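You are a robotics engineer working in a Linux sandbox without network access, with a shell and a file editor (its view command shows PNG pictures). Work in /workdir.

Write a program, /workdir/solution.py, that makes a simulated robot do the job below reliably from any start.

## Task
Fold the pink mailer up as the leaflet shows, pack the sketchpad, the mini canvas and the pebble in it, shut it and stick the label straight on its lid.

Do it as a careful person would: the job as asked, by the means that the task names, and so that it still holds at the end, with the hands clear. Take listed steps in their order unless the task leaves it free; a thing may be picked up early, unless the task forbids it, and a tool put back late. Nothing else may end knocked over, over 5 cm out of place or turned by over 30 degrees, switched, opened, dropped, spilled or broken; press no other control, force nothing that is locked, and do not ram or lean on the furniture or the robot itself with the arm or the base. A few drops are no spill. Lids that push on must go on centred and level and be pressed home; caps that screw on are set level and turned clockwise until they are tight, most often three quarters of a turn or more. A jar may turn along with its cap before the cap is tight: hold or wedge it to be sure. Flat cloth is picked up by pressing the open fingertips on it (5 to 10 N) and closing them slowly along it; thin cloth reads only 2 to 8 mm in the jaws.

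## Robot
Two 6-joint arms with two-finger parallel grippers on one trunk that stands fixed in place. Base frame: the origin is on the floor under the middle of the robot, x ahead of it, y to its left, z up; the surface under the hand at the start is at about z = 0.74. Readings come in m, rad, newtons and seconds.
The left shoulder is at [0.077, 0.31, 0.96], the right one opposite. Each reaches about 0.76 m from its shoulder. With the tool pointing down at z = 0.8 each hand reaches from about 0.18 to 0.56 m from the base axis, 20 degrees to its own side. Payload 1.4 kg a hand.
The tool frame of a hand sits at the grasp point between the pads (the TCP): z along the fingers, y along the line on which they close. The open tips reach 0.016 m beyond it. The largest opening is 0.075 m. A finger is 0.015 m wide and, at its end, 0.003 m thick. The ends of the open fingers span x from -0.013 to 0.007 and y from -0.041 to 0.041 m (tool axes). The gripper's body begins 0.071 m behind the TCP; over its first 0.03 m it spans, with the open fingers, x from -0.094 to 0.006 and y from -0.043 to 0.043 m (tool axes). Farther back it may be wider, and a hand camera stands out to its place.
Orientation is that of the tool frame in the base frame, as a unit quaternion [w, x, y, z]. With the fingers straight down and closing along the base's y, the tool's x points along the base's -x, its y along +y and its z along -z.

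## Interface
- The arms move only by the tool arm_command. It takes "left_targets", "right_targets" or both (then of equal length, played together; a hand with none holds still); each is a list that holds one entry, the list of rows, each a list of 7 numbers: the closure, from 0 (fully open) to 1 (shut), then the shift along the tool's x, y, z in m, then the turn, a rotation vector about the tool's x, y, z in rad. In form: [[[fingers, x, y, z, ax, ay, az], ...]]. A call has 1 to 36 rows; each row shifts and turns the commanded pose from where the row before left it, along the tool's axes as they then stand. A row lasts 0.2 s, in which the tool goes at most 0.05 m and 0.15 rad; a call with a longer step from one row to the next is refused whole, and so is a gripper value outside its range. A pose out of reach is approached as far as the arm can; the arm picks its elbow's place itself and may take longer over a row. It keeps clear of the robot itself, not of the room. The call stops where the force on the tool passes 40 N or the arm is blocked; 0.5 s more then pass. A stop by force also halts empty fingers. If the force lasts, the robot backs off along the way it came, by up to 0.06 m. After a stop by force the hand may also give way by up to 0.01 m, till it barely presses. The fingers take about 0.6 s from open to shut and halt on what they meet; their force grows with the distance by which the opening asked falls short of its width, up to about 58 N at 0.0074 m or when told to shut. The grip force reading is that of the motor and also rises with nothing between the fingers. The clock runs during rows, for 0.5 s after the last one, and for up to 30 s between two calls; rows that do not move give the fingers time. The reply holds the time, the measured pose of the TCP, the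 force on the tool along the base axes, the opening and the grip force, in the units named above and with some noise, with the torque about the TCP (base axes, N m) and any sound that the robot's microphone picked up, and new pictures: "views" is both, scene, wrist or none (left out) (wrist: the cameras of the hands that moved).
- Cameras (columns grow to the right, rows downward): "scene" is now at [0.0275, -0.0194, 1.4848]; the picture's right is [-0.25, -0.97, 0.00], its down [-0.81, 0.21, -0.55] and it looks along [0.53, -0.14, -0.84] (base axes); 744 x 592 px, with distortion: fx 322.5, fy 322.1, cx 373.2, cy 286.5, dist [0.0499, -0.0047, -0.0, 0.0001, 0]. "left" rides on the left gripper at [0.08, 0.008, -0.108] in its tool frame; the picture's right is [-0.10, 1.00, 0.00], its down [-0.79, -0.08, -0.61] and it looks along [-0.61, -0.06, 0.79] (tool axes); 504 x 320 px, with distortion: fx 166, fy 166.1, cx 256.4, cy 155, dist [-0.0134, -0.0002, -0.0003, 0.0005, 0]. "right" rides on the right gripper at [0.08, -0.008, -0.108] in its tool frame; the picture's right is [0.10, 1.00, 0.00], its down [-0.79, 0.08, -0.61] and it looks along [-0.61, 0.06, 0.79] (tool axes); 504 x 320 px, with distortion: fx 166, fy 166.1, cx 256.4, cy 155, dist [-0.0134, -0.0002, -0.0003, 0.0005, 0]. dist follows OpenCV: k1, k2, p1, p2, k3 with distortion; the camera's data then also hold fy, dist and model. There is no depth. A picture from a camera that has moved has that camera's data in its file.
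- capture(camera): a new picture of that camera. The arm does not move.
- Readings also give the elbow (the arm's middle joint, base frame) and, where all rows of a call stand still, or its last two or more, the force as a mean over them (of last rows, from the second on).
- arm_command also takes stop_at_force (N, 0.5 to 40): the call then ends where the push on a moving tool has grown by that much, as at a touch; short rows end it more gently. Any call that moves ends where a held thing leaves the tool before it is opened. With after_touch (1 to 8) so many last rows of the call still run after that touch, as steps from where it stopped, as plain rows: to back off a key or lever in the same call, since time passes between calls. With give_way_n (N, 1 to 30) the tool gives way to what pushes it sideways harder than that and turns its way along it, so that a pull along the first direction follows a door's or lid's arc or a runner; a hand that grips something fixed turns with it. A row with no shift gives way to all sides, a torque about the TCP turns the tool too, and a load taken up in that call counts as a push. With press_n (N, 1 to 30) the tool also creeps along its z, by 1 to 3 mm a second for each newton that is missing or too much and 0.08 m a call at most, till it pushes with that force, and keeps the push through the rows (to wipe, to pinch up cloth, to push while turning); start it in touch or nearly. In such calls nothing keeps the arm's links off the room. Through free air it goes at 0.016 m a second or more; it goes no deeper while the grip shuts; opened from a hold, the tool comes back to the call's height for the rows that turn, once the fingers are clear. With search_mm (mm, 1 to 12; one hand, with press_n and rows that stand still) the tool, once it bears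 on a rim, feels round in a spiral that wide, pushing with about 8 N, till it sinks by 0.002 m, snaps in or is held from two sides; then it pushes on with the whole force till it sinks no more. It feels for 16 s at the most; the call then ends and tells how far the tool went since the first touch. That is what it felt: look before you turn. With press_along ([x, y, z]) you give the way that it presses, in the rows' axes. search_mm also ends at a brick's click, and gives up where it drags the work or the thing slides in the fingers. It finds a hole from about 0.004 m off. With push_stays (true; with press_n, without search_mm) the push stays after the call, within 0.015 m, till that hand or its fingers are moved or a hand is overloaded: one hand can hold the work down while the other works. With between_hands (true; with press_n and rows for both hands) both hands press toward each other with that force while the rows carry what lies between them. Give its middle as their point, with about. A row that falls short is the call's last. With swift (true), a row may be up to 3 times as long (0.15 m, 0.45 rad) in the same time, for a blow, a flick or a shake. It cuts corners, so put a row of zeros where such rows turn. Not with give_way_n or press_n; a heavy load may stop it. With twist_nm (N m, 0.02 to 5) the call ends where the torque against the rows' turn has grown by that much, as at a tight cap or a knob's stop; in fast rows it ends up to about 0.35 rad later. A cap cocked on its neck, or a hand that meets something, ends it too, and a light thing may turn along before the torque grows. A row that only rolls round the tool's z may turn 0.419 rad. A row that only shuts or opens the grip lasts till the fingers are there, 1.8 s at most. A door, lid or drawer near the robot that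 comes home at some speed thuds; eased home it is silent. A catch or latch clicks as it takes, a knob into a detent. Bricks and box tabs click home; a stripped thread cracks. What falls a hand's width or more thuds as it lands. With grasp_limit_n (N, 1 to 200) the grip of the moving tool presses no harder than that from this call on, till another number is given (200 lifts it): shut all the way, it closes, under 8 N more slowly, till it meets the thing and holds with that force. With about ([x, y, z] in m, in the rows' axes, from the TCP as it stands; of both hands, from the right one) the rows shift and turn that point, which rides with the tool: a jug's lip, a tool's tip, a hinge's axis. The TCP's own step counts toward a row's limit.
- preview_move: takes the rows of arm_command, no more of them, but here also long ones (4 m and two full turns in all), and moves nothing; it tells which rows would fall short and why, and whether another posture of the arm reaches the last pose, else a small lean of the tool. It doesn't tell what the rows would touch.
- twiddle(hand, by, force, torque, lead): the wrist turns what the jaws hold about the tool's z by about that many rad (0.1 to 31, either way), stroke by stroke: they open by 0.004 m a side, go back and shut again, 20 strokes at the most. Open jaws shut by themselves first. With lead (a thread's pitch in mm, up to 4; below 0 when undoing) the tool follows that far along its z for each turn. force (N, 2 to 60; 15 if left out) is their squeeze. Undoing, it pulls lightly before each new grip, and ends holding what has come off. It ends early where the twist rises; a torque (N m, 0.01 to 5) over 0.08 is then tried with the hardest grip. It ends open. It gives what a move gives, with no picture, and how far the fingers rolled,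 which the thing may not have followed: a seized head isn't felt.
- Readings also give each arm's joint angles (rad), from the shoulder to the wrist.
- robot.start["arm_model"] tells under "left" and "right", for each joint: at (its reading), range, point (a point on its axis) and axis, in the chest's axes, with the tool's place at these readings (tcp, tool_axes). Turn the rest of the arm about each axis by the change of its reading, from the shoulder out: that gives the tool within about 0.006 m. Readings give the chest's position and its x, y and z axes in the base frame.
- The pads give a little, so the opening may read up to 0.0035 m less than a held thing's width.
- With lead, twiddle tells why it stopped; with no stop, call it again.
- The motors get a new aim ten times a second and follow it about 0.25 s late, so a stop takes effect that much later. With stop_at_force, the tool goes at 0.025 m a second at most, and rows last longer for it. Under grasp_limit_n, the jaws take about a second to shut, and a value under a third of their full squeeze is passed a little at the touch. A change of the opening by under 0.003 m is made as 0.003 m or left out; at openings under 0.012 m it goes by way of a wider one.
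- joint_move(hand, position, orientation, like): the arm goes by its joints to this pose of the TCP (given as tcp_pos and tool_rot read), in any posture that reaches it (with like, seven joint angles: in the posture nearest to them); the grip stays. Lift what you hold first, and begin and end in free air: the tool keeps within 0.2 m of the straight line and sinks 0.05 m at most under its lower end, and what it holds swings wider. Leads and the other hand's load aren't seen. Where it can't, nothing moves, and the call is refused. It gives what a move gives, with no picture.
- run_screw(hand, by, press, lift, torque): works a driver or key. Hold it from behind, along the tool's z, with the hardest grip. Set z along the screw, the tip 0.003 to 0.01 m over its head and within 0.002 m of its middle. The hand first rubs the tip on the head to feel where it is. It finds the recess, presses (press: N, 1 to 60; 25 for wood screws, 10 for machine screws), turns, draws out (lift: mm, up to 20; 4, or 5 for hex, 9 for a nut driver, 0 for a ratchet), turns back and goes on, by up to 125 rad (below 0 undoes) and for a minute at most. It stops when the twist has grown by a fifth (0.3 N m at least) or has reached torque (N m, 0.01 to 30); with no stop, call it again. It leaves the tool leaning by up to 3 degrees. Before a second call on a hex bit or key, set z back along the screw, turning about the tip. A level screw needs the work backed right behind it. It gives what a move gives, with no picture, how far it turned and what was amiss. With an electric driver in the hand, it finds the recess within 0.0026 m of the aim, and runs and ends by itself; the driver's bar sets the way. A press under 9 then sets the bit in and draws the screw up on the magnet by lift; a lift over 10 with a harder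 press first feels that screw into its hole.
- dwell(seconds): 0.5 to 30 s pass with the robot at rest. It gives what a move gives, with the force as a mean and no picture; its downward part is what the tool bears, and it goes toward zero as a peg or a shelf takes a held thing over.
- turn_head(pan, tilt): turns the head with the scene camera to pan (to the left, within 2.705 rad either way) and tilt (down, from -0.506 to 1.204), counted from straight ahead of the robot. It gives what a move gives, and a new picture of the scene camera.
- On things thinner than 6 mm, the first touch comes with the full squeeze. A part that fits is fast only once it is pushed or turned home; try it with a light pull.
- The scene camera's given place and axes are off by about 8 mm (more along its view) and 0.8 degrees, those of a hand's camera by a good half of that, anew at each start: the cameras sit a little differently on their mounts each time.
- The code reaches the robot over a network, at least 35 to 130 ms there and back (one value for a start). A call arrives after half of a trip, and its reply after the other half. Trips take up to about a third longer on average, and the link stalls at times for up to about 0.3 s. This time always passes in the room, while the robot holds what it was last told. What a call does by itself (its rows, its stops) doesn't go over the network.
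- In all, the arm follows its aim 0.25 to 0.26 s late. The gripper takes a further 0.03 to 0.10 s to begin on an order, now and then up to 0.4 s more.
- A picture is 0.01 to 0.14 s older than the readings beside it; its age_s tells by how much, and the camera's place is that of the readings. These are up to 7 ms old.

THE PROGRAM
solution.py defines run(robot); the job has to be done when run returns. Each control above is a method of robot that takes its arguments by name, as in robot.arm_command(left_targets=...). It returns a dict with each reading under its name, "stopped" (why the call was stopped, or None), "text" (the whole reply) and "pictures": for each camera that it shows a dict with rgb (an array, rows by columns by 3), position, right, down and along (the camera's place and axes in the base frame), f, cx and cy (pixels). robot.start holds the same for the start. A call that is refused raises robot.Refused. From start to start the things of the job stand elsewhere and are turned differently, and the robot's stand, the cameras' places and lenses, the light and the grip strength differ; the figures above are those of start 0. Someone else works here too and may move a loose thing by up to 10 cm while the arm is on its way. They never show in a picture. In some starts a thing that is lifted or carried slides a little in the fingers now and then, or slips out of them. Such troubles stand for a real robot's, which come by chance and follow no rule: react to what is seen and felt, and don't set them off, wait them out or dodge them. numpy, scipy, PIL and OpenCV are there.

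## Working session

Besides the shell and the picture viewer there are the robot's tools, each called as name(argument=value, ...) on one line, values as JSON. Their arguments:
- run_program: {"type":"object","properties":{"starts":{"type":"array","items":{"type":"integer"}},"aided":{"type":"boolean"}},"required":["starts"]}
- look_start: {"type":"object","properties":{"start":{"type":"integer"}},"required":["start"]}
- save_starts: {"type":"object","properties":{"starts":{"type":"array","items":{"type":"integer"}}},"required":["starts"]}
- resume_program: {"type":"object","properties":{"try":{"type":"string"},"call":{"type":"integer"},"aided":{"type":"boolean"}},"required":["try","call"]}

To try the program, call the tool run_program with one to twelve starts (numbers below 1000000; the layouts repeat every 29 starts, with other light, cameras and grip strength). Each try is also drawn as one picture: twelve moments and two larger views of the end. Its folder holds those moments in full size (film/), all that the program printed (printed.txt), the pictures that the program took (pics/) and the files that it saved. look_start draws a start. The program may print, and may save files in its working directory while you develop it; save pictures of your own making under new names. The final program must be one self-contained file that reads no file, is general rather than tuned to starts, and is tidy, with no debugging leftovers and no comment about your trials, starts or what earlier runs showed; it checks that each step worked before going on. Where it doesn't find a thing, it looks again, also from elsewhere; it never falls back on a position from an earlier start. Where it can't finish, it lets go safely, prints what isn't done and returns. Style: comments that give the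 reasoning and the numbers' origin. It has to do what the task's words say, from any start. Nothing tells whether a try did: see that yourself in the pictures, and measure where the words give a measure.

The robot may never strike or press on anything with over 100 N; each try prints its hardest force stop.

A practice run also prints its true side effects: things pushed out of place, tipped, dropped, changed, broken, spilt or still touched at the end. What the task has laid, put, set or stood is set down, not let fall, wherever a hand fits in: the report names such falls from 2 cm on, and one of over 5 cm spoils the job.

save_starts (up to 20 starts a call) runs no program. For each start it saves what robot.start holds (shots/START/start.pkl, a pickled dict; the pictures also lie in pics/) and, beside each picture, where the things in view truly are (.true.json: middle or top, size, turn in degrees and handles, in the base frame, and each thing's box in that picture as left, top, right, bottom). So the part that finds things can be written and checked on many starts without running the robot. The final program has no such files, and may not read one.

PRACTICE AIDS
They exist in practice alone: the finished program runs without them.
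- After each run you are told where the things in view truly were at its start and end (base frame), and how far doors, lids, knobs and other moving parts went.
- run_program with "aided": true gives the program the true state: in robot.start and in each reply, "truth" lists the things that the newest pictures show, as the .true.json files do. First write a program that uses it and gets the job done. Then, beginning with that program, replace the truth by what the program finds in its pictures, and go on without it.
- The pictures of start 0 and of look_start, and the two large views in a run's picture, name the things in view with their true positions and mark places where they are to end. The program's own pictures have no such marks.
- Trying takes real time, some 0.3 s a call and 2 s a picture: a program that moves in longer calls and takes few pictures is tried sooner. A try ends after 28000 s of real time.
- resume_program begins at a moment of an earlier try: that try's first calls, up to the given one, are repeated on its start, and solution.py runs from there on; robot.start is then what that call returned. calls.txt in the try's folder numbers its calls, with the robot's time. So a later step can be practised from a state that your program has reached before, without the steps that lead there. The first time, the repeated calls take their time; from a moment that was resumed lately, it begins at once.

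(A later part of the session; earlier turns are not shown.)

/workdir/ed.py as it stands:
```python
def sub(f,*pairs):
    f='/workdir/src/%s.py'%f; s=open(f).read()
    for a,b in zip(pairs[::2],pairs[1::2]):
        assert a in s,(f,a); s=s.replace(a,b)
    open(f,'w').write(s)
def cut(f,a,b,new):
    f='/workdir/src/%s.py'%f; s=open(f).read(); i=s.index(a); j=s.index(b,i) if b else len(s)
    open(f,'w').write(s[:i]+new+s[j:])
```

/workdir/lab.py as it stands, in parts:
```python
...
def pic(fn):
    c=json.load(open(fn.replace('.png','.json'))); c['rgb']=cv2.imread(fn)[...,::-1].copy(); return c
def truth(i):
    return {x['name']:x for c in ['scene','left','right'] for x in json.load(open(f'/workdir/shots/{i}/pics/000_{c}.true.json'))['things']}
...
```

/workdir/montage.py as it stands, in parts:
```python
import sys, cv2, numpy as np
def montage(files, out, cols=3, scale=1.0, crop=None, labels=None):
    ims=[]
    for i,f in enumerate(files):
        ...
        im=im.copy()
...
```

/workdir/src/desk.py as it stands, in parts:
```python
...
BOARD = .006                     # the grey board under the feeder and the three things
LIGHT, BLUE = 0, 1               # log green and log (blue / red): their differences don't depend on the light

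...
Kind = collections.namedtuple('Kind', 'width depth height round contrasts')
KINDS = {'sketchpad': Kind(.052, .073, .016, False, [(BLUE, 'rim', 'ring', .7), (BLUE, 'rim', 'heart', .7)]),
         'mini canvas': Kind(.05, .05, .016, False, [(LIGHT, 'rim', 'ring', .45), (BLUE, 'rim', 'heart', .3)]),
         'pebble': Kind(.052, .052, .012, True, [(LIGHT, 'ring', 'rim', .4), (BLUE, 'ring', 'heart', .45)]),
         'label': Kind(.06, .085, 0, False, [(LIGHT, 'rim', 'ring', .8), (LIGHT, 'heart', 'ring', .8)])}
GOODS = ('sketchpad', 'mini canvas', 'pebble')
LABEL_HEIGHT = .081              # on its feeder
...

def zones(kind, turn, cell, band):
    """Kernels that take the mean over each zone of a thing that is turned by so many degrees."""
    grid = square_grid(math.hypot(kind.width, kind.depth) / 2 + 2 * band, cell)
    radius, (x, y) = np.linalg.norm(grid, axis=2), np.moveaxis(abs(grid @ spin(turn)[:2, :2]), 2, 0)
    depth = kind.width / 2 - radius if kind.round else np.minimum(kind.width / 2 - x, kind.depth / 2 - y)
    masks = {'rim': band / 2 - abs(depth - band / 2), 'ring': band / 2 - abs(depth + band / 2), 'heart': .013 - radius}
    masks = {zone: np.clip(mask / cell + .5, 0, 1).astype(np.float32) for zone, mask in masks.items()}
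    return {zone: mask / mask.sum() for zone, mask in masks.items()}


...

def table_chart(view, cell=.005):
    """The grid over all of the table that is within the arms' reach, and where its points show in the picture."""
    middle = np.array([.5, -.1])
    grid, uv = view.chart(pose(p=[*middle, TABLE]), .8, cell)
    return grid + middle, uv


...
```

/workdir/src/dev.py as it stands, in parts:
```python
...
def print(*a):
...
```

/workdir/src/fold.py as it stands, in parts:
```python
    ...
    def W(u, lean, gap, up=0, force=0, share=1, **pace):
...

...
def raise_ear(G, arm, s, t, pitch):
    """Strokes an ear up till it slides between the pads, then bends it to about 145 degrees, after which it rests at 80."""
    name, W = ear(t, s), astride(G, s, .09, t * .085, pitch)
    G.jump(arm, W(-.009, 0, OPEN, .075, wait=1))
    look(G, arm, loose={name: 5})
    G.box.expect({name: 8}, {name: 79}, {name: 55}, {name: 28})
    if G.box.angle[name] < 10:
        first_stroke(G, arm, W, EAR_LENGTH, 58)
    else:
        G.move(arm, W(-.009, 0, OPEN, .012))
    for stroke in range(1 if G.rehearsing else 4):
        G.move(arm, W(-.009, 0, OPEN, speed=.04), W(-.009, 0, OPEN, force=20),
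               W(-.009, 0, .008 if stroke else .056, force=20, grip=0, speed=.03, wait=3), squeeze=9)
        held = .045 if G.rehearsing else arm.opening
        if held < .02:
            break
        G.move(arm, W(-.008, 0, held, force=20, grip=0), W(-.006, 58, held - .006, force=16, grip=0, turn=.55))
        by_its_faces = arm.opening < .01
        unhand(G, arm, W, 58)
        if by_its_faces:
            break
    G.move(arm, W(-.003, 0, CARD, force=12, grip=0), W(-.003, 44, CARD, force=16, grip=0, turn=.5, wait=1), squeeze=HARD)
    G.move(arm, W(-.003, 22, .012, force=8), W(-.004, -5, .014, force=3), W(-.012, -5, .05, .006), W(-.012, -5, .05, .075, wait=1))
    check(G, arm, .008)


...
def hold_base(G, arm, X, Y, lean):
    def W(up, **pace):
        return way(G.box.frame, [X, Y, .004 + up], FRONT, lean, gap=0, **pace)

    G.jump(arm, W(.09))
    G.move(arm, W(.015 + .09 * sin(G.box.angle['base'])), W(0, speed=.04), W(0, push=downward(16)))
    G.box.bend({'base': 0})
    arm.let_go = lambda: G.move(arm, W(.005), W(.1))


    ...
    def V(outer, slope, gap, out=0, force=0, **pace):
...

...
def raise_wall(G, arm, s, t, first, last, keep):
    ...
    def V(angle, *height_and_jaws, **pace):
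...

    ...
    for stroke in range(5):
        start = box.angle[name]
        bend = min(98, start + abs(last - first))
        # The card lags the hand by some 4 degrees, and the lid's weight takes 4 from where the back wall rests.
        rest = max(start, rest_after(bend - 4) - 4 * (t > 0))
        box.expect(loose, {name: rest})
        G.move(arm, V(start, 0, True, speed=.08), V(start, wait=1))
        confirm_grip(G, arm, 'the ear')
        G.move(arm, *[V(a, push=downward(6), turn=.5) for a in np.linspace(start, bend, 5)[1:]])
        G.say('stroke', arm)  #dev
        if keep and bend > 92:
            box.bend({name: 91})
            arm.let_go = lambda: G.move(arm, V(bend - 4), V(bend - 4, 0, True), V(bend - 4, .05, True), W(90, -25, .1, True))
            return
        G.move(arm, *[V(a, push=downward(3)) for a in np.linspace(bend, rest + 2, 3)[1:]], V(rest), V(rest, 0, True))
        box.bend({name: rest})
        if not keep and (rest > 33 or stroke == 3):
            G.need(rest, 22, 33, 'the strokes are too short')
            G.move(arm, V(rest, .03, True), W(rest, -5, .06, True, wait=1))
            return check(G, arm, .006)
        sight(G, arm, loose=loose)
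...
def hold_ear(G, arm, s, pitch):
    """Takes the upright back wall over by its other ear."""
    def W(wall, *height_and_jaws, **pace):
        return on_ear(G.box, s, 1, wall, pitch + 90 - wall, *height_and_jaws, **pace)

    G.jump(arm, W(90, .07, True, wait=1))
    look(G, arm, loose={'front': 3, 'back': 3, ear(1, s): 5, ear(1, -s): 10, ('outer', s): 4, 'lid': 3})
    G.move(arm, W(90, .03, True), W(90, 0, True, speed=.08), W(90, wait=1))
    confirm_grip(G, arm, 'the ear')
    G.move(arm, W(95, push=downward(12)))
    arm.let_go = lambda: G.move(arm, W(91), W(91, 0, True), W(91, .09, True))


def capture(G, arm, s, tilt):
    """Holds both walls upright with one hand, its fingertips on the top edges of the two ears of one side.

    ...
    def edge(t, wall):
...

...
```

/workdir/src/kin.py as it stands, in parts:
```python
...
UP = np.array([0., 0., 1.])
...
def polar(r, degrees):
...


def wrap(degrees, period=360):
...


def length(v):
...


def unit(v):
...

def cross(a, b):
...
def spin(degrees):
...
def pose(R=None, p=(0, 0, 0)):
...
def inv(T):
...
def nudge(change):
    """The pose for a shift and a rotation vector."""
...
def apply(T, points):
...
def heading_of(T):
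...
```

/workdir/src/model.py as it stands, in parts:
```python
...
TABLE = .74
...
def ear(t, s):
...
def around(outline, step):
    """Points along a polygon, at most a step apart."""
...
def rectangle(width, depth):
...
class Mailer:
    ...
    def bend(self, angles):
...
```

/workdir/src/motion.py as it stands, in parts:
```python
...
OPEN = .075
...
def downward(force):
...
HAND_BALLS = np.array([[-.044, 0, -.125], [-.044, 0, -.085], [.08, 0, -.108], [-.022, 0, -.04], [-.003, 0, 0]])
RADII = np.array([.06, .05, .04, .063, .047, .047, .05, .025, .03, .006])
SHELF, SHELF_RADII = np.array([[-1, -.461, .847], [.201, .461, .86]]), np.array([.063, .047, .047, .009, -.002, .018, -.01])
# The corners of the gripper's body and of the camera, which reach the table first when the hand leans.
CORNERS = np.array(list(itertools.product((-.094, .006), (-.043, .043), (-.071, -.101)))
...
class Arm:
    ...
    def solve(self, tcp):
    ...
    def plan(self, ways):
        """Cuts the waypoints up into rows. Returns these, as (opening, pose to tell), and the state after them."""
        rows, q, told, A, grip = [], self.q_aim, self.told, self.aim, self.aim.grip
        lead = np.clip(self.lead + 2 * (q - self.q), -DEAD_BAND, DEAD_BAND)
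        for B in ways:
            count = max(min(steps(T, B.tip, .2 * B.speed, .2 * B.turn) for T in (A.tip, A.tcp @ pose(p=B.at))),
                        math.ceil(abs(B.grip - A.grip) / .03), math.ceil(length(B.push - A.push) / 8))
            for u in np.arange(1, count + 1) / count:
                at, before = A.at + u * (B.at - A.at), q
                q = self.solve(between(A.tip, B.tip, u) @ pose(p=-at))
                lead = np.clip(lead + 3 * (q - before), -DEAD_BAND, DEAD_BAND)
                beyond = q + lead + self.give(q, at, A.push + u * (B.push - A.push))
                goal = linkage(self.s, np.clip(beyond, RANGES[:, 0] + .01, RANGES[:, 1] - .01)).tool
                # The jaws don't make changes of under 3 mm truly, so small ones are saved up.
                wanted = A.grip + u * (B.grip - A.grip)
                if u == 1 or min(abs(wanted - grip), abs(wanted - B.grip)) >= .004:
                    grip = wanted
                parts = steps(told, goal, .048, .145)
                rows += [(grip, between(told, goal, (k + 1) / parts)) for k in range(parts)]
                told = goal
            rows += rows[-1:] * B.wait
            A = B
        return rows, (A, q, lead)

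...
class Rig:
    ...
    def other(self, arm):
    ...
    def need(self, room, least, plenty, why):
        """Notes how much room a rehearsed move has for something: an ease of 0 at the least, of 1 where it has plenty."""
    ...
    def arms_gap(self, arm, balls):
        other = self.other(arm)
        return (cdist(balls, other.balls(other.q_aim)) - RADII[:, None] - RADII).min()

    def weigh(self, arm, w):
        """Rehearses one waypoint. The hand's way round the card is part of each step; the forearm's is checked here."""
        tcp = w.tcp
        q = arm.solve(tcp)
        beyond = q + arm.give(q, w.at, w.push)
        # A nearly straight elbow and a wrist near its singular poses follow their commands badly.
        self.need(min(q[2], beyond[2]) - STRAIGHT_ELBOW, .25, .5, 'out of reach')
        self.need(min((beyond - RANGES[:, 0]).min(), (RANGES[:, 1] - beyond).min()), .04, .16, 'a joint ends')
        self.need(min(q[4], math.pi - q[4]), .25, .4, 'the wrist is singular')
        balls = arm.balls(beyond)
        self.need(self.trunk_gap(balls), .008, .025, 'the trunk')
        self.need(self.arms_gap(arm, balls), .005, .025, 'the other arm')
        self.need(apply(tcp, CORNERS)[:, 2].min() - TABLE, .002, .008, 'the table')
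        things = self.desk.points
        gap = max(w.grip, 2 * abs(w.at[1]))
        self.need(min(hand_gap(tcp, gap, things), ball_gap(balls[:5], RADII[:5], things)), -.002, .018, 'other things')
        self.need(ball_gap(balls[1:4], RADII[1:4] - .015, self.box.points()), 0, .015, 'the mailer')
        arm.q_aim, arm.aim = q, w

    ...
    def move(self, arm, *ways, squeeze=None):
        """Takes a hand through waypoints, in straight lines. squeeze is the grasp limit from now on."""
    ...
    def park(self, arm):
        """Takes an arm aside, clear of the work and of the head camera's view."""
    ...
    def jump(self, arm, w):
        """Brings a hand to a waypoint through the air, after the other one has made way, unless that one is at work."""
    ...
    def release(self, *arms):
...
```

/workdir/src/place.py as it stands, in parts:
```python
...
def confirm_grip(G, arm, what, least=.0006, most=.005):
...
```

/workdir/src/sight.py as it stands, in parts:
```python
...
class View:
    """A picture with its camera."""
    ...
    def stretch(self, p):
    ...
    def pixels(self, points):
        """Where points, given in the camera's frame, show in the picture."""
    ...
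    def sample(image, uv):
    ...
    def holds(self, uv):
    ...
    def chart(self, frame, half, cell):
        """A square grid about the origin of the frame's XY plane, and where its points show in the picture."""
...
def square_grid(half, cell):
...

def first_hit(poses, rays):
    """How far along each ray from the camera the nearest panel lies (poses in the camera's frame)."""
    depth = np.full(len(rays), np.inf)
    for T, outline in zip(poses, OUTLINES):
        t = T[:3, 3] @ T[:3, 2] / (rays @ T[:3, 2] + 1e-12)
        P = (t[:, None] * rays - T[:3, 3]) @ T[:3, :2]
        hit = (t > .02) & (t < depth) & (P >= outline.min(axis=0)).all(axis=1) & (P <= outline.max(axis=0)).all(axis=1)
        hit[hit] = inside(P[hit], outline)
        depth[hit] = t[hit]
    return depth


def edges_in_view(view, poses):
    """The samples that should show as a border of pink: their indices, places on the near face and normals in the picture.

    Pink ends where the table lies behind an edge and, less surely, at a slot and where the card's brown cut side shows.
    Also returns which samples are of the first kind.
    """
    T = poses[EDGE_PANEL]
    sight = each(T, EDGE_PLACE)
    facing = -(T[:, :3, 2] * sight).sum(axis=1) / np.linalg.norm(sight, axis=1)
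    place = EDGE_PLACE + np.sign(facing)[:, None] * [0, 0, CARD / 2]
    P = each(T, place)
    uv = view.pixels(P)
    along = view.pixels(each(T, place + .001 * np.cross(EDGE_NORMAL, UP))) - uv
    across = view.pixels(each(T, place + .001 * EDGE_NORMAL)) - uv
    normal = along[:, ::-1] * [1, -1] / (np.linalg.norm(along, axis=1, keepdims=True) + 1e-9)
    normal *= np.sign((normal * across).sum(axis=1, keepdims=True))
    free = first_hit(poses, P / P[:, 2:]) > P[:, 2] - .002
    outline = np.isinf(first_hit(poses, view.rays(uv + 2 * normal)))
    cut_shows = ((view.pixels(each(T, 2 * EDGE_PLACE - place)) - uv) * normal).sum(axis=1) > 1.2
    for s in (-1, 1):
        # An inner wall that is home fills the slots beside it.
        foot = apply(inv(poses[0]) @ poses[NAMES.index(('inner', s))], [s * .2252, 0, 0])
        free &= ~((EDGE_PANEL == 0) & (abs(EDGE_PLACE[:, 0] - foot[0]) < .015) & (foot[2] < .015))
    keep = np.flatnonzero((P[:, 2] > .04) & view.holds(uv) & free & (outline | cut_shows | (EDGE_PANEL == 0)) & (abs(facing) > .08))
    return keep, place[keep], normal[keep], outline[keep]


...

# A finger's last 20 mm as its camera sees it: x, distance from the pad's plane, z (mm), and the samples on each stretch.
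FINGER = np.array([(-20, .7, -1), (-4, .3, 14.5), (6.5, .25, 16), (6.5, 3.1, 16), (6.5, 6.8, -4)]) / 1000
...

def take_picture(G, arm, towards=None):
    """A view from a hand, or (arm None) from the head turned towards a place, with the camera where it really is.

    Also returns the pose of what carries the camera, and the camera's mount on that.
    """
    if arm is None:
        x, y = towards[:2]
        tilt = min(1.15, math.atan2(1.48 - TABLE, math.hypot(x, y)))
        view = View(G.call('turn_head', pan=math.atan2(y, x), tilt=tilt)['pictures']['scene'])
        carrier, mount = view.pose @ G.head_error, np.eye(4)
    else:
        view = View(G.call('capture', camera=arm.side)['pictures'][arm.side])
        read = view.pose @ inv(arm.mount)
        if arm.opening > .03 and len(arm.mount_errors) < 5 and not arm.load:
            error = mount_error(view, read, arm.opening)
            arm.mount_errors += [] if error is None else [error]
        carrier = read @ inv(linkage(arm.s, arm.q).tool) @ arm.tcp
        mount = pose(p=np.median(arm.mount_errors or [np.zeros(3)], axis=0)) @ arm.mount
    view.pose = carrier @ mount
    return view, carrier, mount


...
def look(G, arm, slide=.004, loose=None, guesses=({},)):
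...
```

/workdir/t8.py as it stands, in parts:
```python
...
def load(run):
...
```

View /workdir/m1.png

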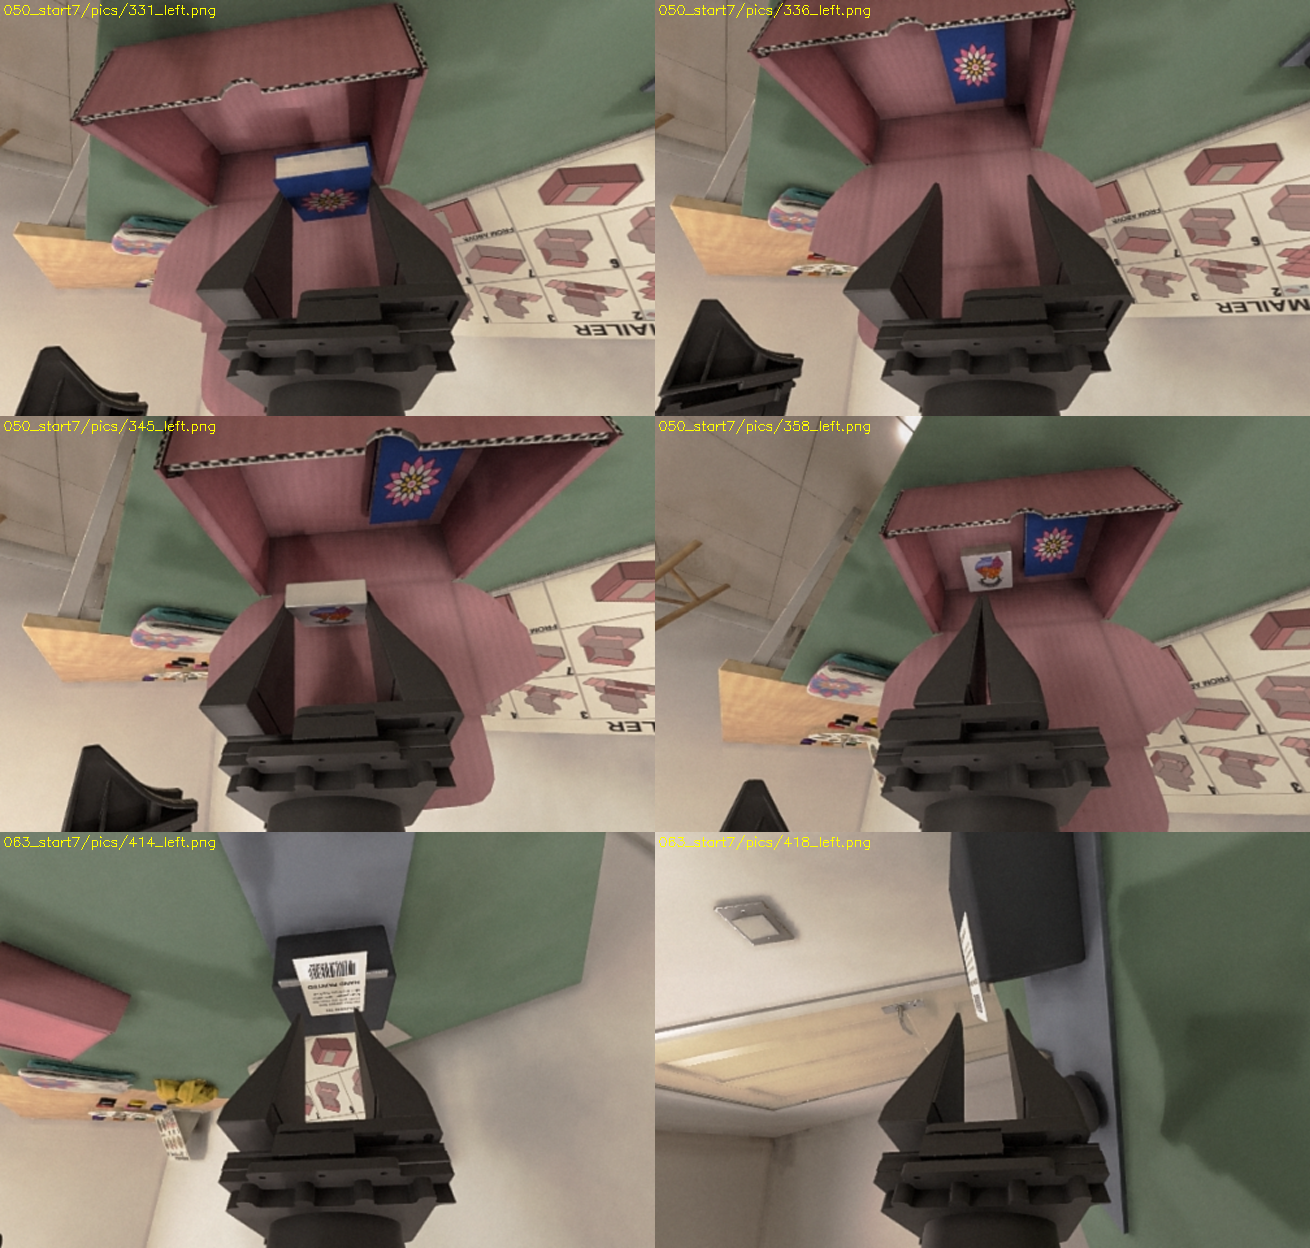

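View /workdir/m2.png

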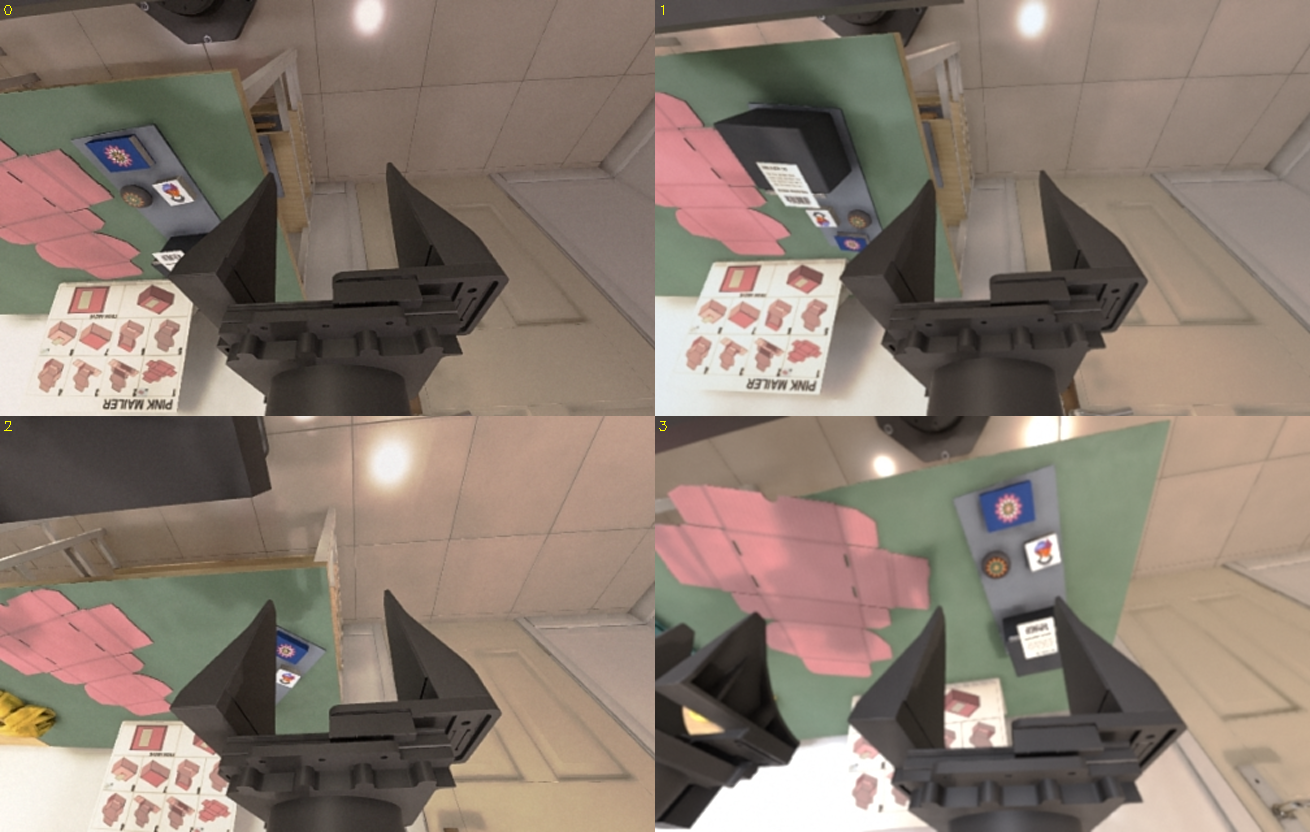

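```bash
cd /workdir; cp -r src src_067
cat > e.py <<'E'
from ed import *
sub('motion',
"RADII = np.array([.06, .05, .04, .063, .047, .047, .05, .025, .03, .006])\n",
"RADII = np.array([.06, .05, .04, .063, .047, .047, .05, .025, .03, .006])\nAPART = RADII + [0, 0, 0, .002, .008, .012, .012, 0, 0, 0]      # the controller keeps the hands' bodies farther apart\n",
"- RADII[:, None] - RADII).min()","- APART[:, None] - APART).min()",
"self.need(self.arms_gap(arm, balls), .005, .025, 'the other arm')","self.need(self.arms_gap(arm, balls), .003, .022, 'the other arm')",
"- TABLE, .002, .008, 'the table')","- TABLE, .005, .013, 'the table')",
"""                        math.ceil(abs(B.grip - A.grip) / .03), math.ceil(length(B.push - A.push) / 8))
""","""                        math.ceil(abs(B.grip - A.grip) / .03), math.ceil(length(B.push - A.push) / 8))
            if B.push.any() and not A.push.any():
                # The touch may come late, and at over 0.045 m/s it would be a knock; 4 N take 9 mm of the command.
                count = max(count, math.ceil(length(B.push) / 4 + (B.tip - A.tip)[:3, 3] @ unit(B.push) / .009))
""")
sub('fold',
"""        if by_its_faces:
            break
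""","""        if by_its_faces:
            G.move(arm, W(-.009, 0, OPEN, speed=.04))
            break
""",
"""        G.move(arm, *[V(a, push=downward(6), turn=.5) for a in np.linspace(start, bend, 5)[1:]])
        G.say('stroke', arm)  #dev
        if keep and bend > 92:
            box.bend({name: 91})
""","""        final = keep and bend > 88
        if final:
            # The other hand has kept the blank from rocking between the strokes, and has to be gone before this one.
            G.release(G.other(arm))
            G.park(G.other(arm))
        G.move(arm, *[V(a, push=downward(6), turn=.5) for a in np.linspace(start, bend, 5)[1:]])
        G.say('stroke', arm)  #dev
        if final:
            G.need(bend, 85, 96, 'the strokes are too short')
            box.bend({name: bend - 6})
""",
"""    G.jump(arm, W(90, .07, True, wait=1))
    look(G, arm, loose={'front': 3, 'back': 3, ear(1, s): 5, ear(1, -s): 10, ('outer', s): 4, 'lid': 3})
    G.move(arm, W(90, .03, True), W(90, 0, True, speed=.08), W(90, wait=1))
    confirm_grip(G, arm, 'the ear')
    G.move(arm, W(95, push=downward(12)))
""","""    G.jump(arm, W(90, .07, True, wait=1))
    # The ear has come down on the side flap, and has either pressed that flat or been turned in by it.
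    look(G, arm, loose={'front': 3, 'back': 4, ear(1, s): 6, ('outer', s): 5, 'lid': 3},
         guesses=[{('outer', s): 2, ear(1, -s): 88}, {ear(1, s): 85, ear(1, -s): 88}])
    wall = G.box.angle['back']
    G.move(arm, W(wall, .03, True), W(wall, 0, True, speed=.08), W(wall, wait=1))
    confirm_grip(G, arm, 'the ear')
    G.move(arm, W(95, push=downward(12)))
    G.box.bend({'back': 91})
""",
"arm.let_go = lambda: G.move(arm, W(.005), W(.1))","arm.let_go = lambda: G.move(arm, W(.005), W(.09))")

cut('sight',"# A finger's last 20 mm","def take_picture",'''def snap(view, picture, image, outward, spread, reaches, lead=(0, 0)):
    """Finds the changes, of that spread, that lay an outline where a picture's value falls most steeply.

    image(changes) gives the outline's pixels. The search goes along their normals, at first from `lead` beside them.
    Also returns the share of the outline that has found an edge.
    """
    x, lead = np.zeros(len(spread)), np.asarray(lead)
    for reach in reaches:
        uv, offsets = image(x), np.arange(-reach, reach + .05, .1)
        line = (uv + lead)[:, None] + offsets[:, None] * outward[:, None]
        fall = view.sample(picture, line - .7 * outward[:, None]) - view.sample(picture, line + .7 * outward[:, None])
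        gap = offsets[fall.argmax(axis=1)]
        weight = (fall.max(axis=1) > 6) * view.holds(uv) / (1 + (2.5 * gap / reach) ** 2) ** 2
        J = np.column_stack([100 * ((image(x + .01 * d) - uv) * outward).sum(axis=1) for d in np.diag(spread)])
        x = x + spread * np.linalg.solve(J.T @ (weight[:, None] * J) + np.eye(len(x)), J.T @ (weight * (gap + outward @ lead)) - x / spread)
        lead = np.zeros(2)
    return x, (weight > .5).mean()


def normals(along):
    """Unit vectors square to these directions in a picture."""
    return along[:, ::-1] * [1, -1] / (np.linalg.norm(along, axis=1, keepdims=True) + 1e-9)


# A finger's last 20 mm as its camera sees it: x, distance from the pad's plane, z (mm), and the samples on each stretch.
FINGER = np.array([(-20, .7, -1), (-4, .3, 14.5), (6.5, .25, 16), (6.5, 3.1, 16), (6.5, 6.8, -4)]) / 1000
FINGER_SAMPLES = (8, 5, 3, 10)


def mount_error(view, tool, opening):
    """The shift of a camera on its hand that lays the fingers' outline on its picture; None if that doesn't show well."""
    place, along = [], []
    for side in (-1, 1):
        points = FINGER * [1, side, 1] + [0, side * opening / 2, 0]
        for a, b, count in zip(points, points[1:], FINGER_SAMPLES):
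            place += [a + u * (b - a) for u in (np.arange(count) + .5) / count]
            along += [side * unit(b - a)] * count
    place, along, to_camera = np.array(place), np.array(along), inv(view.pose) @ tool

    def image(shift):
        return view.pixels(apply(to_camera, place - shift))

    normal = normals(image(-.001 * along) - image(0))
    # A coarse search over shifts of the picture comes first, since the mount may be off by more than a fingertip's width.
    light, shifts = np.log(view.grey + 10), square_grid(10, .5).reshape(-1, 2)
    uv = image(0) + shifts[:, None]
    coarse = shifts[np.minimum(view.sample(light, uv + normal) - view.sample(light, uv - normal), .3).sum(axis=1).argmax()]
    shift, share = snap(view, -view.grey, image, normal, np.full(3, .016), [2.5] * 4, coarse)
    return shift if share > .9 else None


''')
sub('sight',"""    normal = along[:, ::-1] * [1, -1] / (np.linalg.norm(along, axis=1, keepdims=True) + 1e-9)
    normal *= np.sign""","""    normal = normals(along)
    normal *= np.sign""",
'''def normals(along):
    """Unit vectors square to these directions in a picture."""
    return along[:, ::-1] * [1, -1] / (np.linalg.norm(along, axis=1, keepdims=True) + 1e-9)


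''','',
'''def first_hit(poses''','''def normals(along):
    """Unit vectors square to these directions in a picture."""
    return along[:, ::-1] * [1, -1] / (np.linalg.norm(along, axis=1, keepdims=True) + 1e-9)


def first_hit(poses''')

cut('desk',"def zones(","def table_chart",'''def zones(kind, turn, cell=.003, band=.007):
    """Kernels that take the mean over each zone of a thing that is turned by so many degrees."""
    grid = square_grid(math.hypot(kind.width, kind.depth) / 2 + 2 * band, cell)
    radius, (x, y) = np.linalg.norm(grid, axis=2), np.moveaxis(abs(grid @ spin(turn)[:2, :2]), 2, 0)
    depth = kind.width / 2 - radius if kind.round else np.minimum(kind.width / 2 - x, kind.depth / 2 - y)
    masks = {'rim': band / 2 - abs(depth - band / 2), 'ring': band / 2 - abs(depth + band / 2), 'heart': .013 - radius}
    masks = {zone: np.clip(mask / cell + .5, 0, 1).astype(np.float32) for zone, mask in masks.items()}
    return {zone: mask / mask.sum() for zone, mask in masks.items()}


def match(view, kind, frame, reach, turn):
    """The pose in the frame's XY plane, within that reach and turn of the frame, where a thing's contrasts are strongest.

    Also returns the weakest of them there, as a share of its usual size.
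    """
    grid, uv = view.chart(frame, reach + .07, .003)
    logs = np.log(view.sample(view.rgb, uv) + 10)
    measures = {LIGHT: logs[..., 1], BLUE: logs[..., 2] - logs[..., 0]}
    allowed = (np.linalg.norm(grid, axis=2) <= reach) & view.holds(uv)
    best = -np.inf, frame, 0
    for angle in [0] if kind.round else np.arange(-turn, turn + 1, 7.5):
        kernel = zones(kind, angle)
        shares = np.array([cv2.filter2D(measures[m], -1, kernel[more] - kernel[less]) / usual
                           for m, more, less, usual in kind.contrasts])
        score = np.where(allowed, shares.min(axis=0) + .3 * shares[0], -np.inf)
        at = np.unravel_index(score.argmax(), score.shape)
        if score[at] > best[0]:
            best = score[at], frame @ pose(spin(angle), [*grid[at], 0]), shares.min(axis=0)[at]
    return best[1:]


def refine(view, kind, top, rise, tilt):
    """Lays the outline of a thing's top on its edges. Its known size also tells its height and tilt, within those spreads."""
    outline = [polar(kind.width / 2, a) for a in range(0, 360, 10)] if kind.round else rectangle(kind.width, kind.depth)
    corners = np.pad(around(np.array(outline), .003), ((0, 0), (0, 1)))
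    along = np.roll(corners, -1, axis=0) - corners
    place = corners + along / 2
    # Where a side of the thing shows, the edge of its top is no border against what lies around.
    keep = (cross(along.T, UP).T * (apply(inv(top), view.pose[:3, 3]) - place)).sum(axis=1) * kind.height <= 0
    place, along = place[keep], along[keep]

    def image(change, step=0):
        return view.pixels(apply(inv(view.pose) @ top @ nudge(change), place + step))

    measure, brighter, *_ = kind.contrasts[0]
    picture = view.rgb[..., 1] if measure == LIGHT else view.rgb[..., 2] - view.rgb[..., 0]
    still = np.zeros(6)
    change, _ = snap(view, picture if brighter == 'rim' else -picture, image, -normals(image(still, along) - image(still)),
                     np.array([.01, .01, rise, tilt, tilt, 1e-6 if kind.round else .15]), (5, 4, 3, 2, 2))
    return top @ nudge(change)


def find(view, name, frame, reach, turn=90, rise=1e-6, tilt=1e-6):
    """The pose of a thing's top, within that reach and turn of the frame and about in its plane; None if it isn't there."""
    top, share = match(view, KINDS[name], frame, reach, turn)
    top = refine(view, KINDS[name], top, rise, tilt)
    trace_find(view, name, top, share)  #dev
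    return top if share > .45 else None


''')
E
python3 e.py; cat > t9.py <<'E'
from lab import *
import lab
trace_find=lambda *a:None; lab.trace_find=trace_find
# hand pictures at the starts + head pictures: shares at the true place and best elsewhere
res={n:[] for n in KINDS}
for i in range(20):
    T=truth(i)
    for cam in ('scene','left'):
        c=pic(f'shots/{i}/pics/000_{cam}.png'); v=View(c); seen={x['name']:x for x in json.load(open(f'shots/{i}/pics/000_{cam}.true.json'))['things']}
        for n,k in KINDS.items():
            if n not in seen: continue
            t=T[n]; F=pose(spin(t['yaw']),[*t['centre'][:2],TABLE+(LABEL_HEIGHT if n=='label' else BOARD+k.height)])
            top,sh=match(v,k,F,.03,15); r=refine(v,k,top,1e-6,1e-6)
            grid,uv=v.chart(top,.09,.003); logs=np.log(v.sample(v.rgb,uv)+10); M={LIGHT:logs[...,1],BLUE:logs[...,2]-logs[...,0]}; K=zones(k,0)
            c0=len(grid)//2; vals=[cv2.filter2D(M[m],-1,K[a]-K[b])[c0,c0] for m,a,b,u in k.contrasts]
            fal=max(match(v,k,F@pose(p=[*polar(.13,a),0]),.08,90)[1] for a in range(0,360,60)) if cam=='scene' else 0
            res[n].append((i,cam[0],*vals,fal,*(1000*(r[:2,3]-top[:2,3])),wrap(heading_of(r)-t['yaw'],90)))
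for n,r in res.items():
    print(n,[u for *_,u in KINDS[n].contrasts])
    for cam in 'sl':
        a=np.array([x[2:] for x in r if x[1]==cam]); 
        print(' ',cam,'c0',np.sort(a[:,0])[[0,1,2,3,len(a)//2,-1]],'c1',np.sort(a[:,1])[[0,1,2,3,len(a)//2,-1]],'false',np.sort(a[:,2])[-3:],'yaw',np.percentile(abs(a[:,5]),[50,80]),len(a))
E
time python3 t9.py
```

```text
sketchpad [0.7, 0.7]
  s c0 [0.32 0.34 0.34 0.34 0.42 0.5 ] c1 [0.62 0.68 0.7  0.7  0.88 1.01] false [0.22 0.24 0.24] yaw [0.48 0.8 ] 20
  l c0 [0.   0.   0.01 0.02 0.36 0.49] c1 [0.   0.   0.01 0.01 0.7  0.98] false [0. 0. 0.] yaw [2.8  8.36] 20
mini canvas [0.45, 0.3]
  s c0 [0.33 0.36 0.36 0.38 0.45 0.57] c1 [0.31 0.31 0.32 0.33 0.39 0.47] false [0.35 0.35 0.36] yaw [0.45 0.63] 20
  l c0 [0.   0.04 0.04 0.08 0.37 0.47] c1 [0.   0.   0.01 0.03 0.28 0.46] false [0. 0. 0.] yaw [2.82 6.61] 20
pebble [0.4, 0.45]
  s c0 [0.12 0.16 0.17 0.18 0.21 0.26] c1 [0.35 0.35 0.36 0.37 0.4  0.45] false [0.25 0.27 0.29] yaw [0. 0.] 20
  l c0 [0.   0.06 0.07 0.08 0.15 0.25] c1 [0.01 0.02 0.03 0.04 0.27 0.48] false [0. 0. 0.] yaw [0. 0.] 20
label [0.8, 0.8]
  s c0 [0.25 0.4  0.47 0.49 0.67 0.91] c1 [0.18 0.41 0.53 0.59 0.69 0.99] false [0.36 0.38 0.5 ] yaw [0.34 0.45] 20
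  l c0 [0.02 0.05 0.07 0.08 0.32 0.66] c1 [0.05 0.07 0.09 0.15 0.59 0.88] false [0. 0. 0.] yaw [3.35 5.03] 20
real	0m21.836s
user	0m21.772s
sys	0m0.112s
```

```bash
cd /workdir; cat > t9.py <<'E'
from lab import *
ims=[]
for i,cam in ((12,'left'),(0,'left'),(12,'scene'),(3,'scene'),(9,'scene')):
    T=truth(i); v=View(pic(f'shots/{i}/pics/000_{cam}.png'))
    for n,k in KINDS.items():
        t=T[n]; F=pose(spin(t['yaw']),[*t['centre'][:2],TABLE+(LABEL_HEIGHT if n=='label' else BOARD+k.height)])
        top,sh=match(v,k,F,.03,15); r=refine(v,k,top,1e-6,1e-6)
        grid,uv=v.chart(r,.06,.0005); im=np.ascontiguousarray(v.sample(v.rgb,uv)[::-1,:,::-1].astype(np.uint8))
        if k.round: cv2.circle(im,(120,120),52,(0,255,255),1)
        else: cv2.rectangle(im,(120-int(k.width*1000),120-int(k.depth*1000)),(120+int(k.width*1000),120+int(k.depth*1000)),(0,255,255),1)
        ims.append(im)
montage([ims[4*a+b] for b in range(4) for a in range(5)],'m1.png',cols=5,labels=['']*20)
E
python3 t9.py
```

```text
(no output)
```

View /workdir/m1.png

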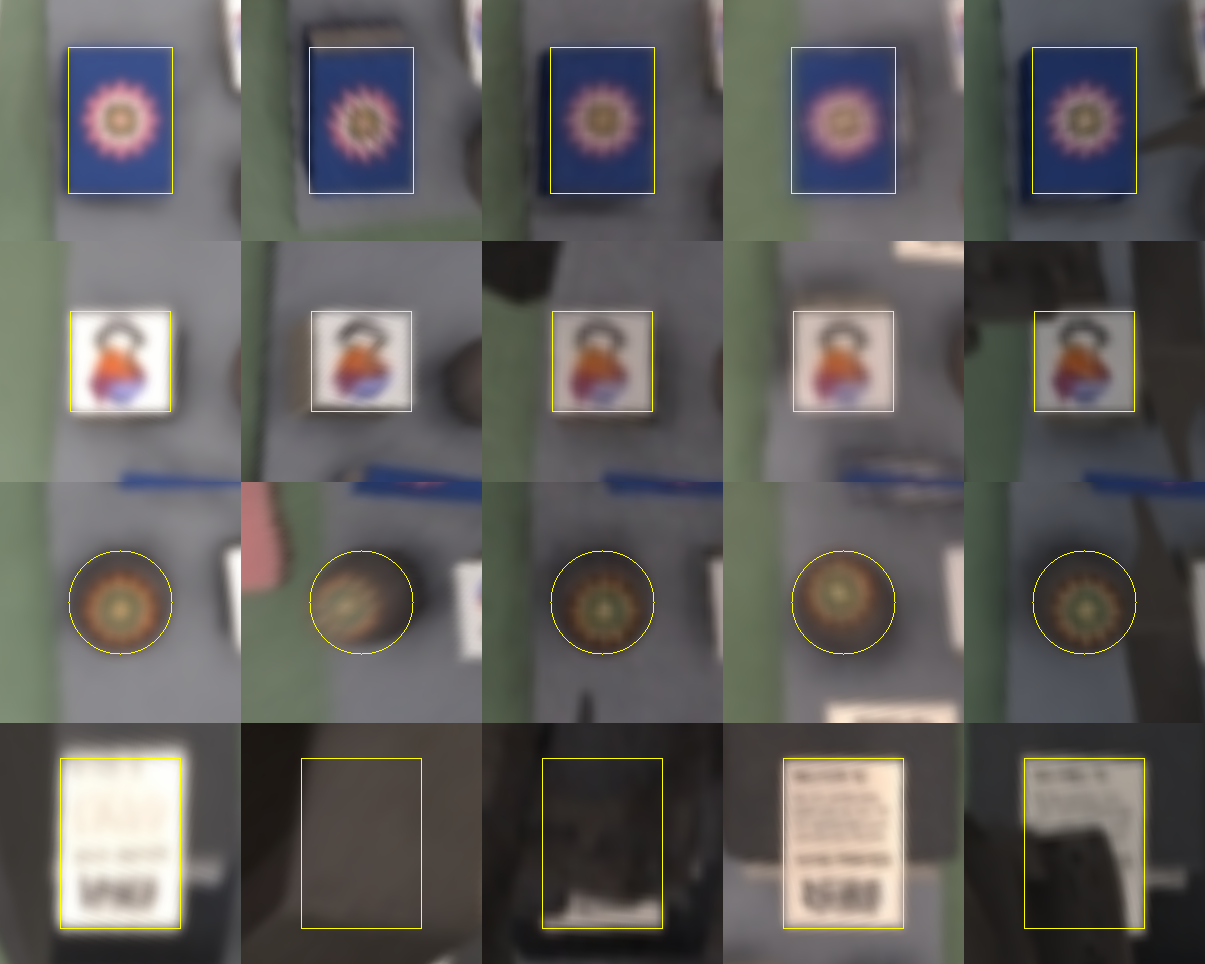

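```bash
cd /workdir; cat > e.py <<'E'
from ed import *
sub('desk',"LIGHT, BLUE = 0, 1               # log green and log (blue / red): their differences don't depend on the light",
"LIGHT, WARM = (0, 1, 0), (1, -.5, -.5)       # measures: weights for the logs of red, green and blue, whose differences don't depend on the light",
"""[(BLUE, 'rim', 'ring', .7), (BLUE, 'rim', 'heart', .7)]""","""[(WARM, 'ring', 'rim', .3), (WARM, 'heart', 'rim', .55)]""",
"""[(LIGHT, 'rim', 'ring', .45), (BLUE, 'rim', 'heart', .3)]""","""[(LIGHT, 'rim', 'ring', .45), (WARM, 'heart', 'rim', .2), (LIGHT, 'rim', 'heart', .2)]""",
"""[(LIGHT, 'ring', 'rim', .4), (BLUE, 'ring', 'heart', .45)]""","""[(LIGHT, 'ring', 'rim', .2), (WARM, 'heart', 'ring', .25), (WARM, 'heart', 'rim', .1)]""",
"""[(LIGHT, 'rim', 'ring', .8), (LIGHT, 'heart', 'ring', .8)]""","""[(LIGHT, 'rim', 'ring', .65), (LIGHT, 'heart', 'ring', .65)]""",
"'heart': .013 - radius","'heart': .017 - radius",
"""    measures = {LIGHT: logs[..., 1], BLUE: logs[..., 2] - logs[..., 0]}
""","",
"""cv2.filter2D(measures[m], -1, kernel[more] - kernel[less]) / usual
                           for m, more, less, usual""","""cv2.filter2D(logs @ np.float32(measure), -1, kernel[more] - kernel[less]) / usual
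                           for measure, more, less, usual""",
"""    measure, brighter, *_ = kind.contrasts[0]
    picture = view.rgb[..., 1] if measure == LIGHT else view.rgb[..., 2] - view.rgb[..., 0]
    still = np.zeros(6)
    change, _ = snap(view, picture if brighter == 'rim' else -picture, image, -normals(image(still, along) - image(still)),
""","""    measure, more, *_ = kind.contrasts[0]
    picture, still = view.rgb @ np.float32(measure) * (1 if more == 'rim' else -1), np.zeros(6)
    change, _ = snap(view, picture, image, -normals(image(still, along) - image(still)),
""")
E
python3 e.py; cat > t10.py <<'E'
from lab import *
import lab
trace_find=lambda *a:None; lab.trace_find=trace_find
res={n:[] for n in KINDS}
for i in range(20):
    T=truth(i)
    for cam in ('scene',):
        c=pic(f'shots/{i}/pics/000_{cam}.png'); v=View(c)
        for n,k in KINDS.items():
            t=T[n]; F=pose(spin(t['yaw']),[*t['centre'][:2],TABLE+(LABEL_HEIGHT if n=='label' else BOARD+k.height)])
            top,sh=match(v,k,F,.03,15); r=refine(v,k,top,1e-6,1e-6)
            grid,uv=v.chart(top,.09,.003); logs=np.log(v.sample(v.rgb,uv)+10); K=zones(k,0)
            c0=len(grid)//2; vals=[cv2.filter2D(logs@np.float32(m),-1,K[a]-K[b])[c0,c0] for m,a,b,u in k.contrasts]
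            fal=max(match(v,k,F@pose(p=[*polar(d,a),0]),d-.05,90)[1] for a in range(0,360,60) for d in (.12,.25))
            res[n].append((sh,fal,*vals))
for n,r in res.items():
    a=np.array(r); print(n,[u for *_,u in KINDS[n].contrasts],'share',np.sort(a[:,0])[:5],'false',np.sort(a[:,1])[-4:],'median',np.median(a[:,2:],axis=0),'min',a[:,2:].min(axis=0))
E
time python3 t10.py
```

```text
sketchpad [0.3, 0.55] share [0.65 0.71 0.71 0.74 0.75] false [0.3  0.3  0.31 0.31] median [0.28 0.58] min [0.2  0.43]
mini canvas [0.45, 0.2, 0.2] share [0.27 0.41 0.8  0.84 0.85] false [0.39 0.39 0.43 0.45] median [0.45 0.22 0.26] min [0.22 0.09 0.05]
pebble [0.2, 0.25, 0.1] share [0.62 0.78 0.84 0.87 0.88] false [0.62 0.62 0.62 0.73] median [0.21 0.26 0.14] min [0.12 0.22 0.11]
label [0.65, 0.65] share [0.29 0.61 0.72 0.75 0.87] false [0.62 0.64 0.68 0.68] median [0.64 0.69] min [0.25 0.19]
real	1m0.482s
user	1m0.594s
sys	0m0.060s
```

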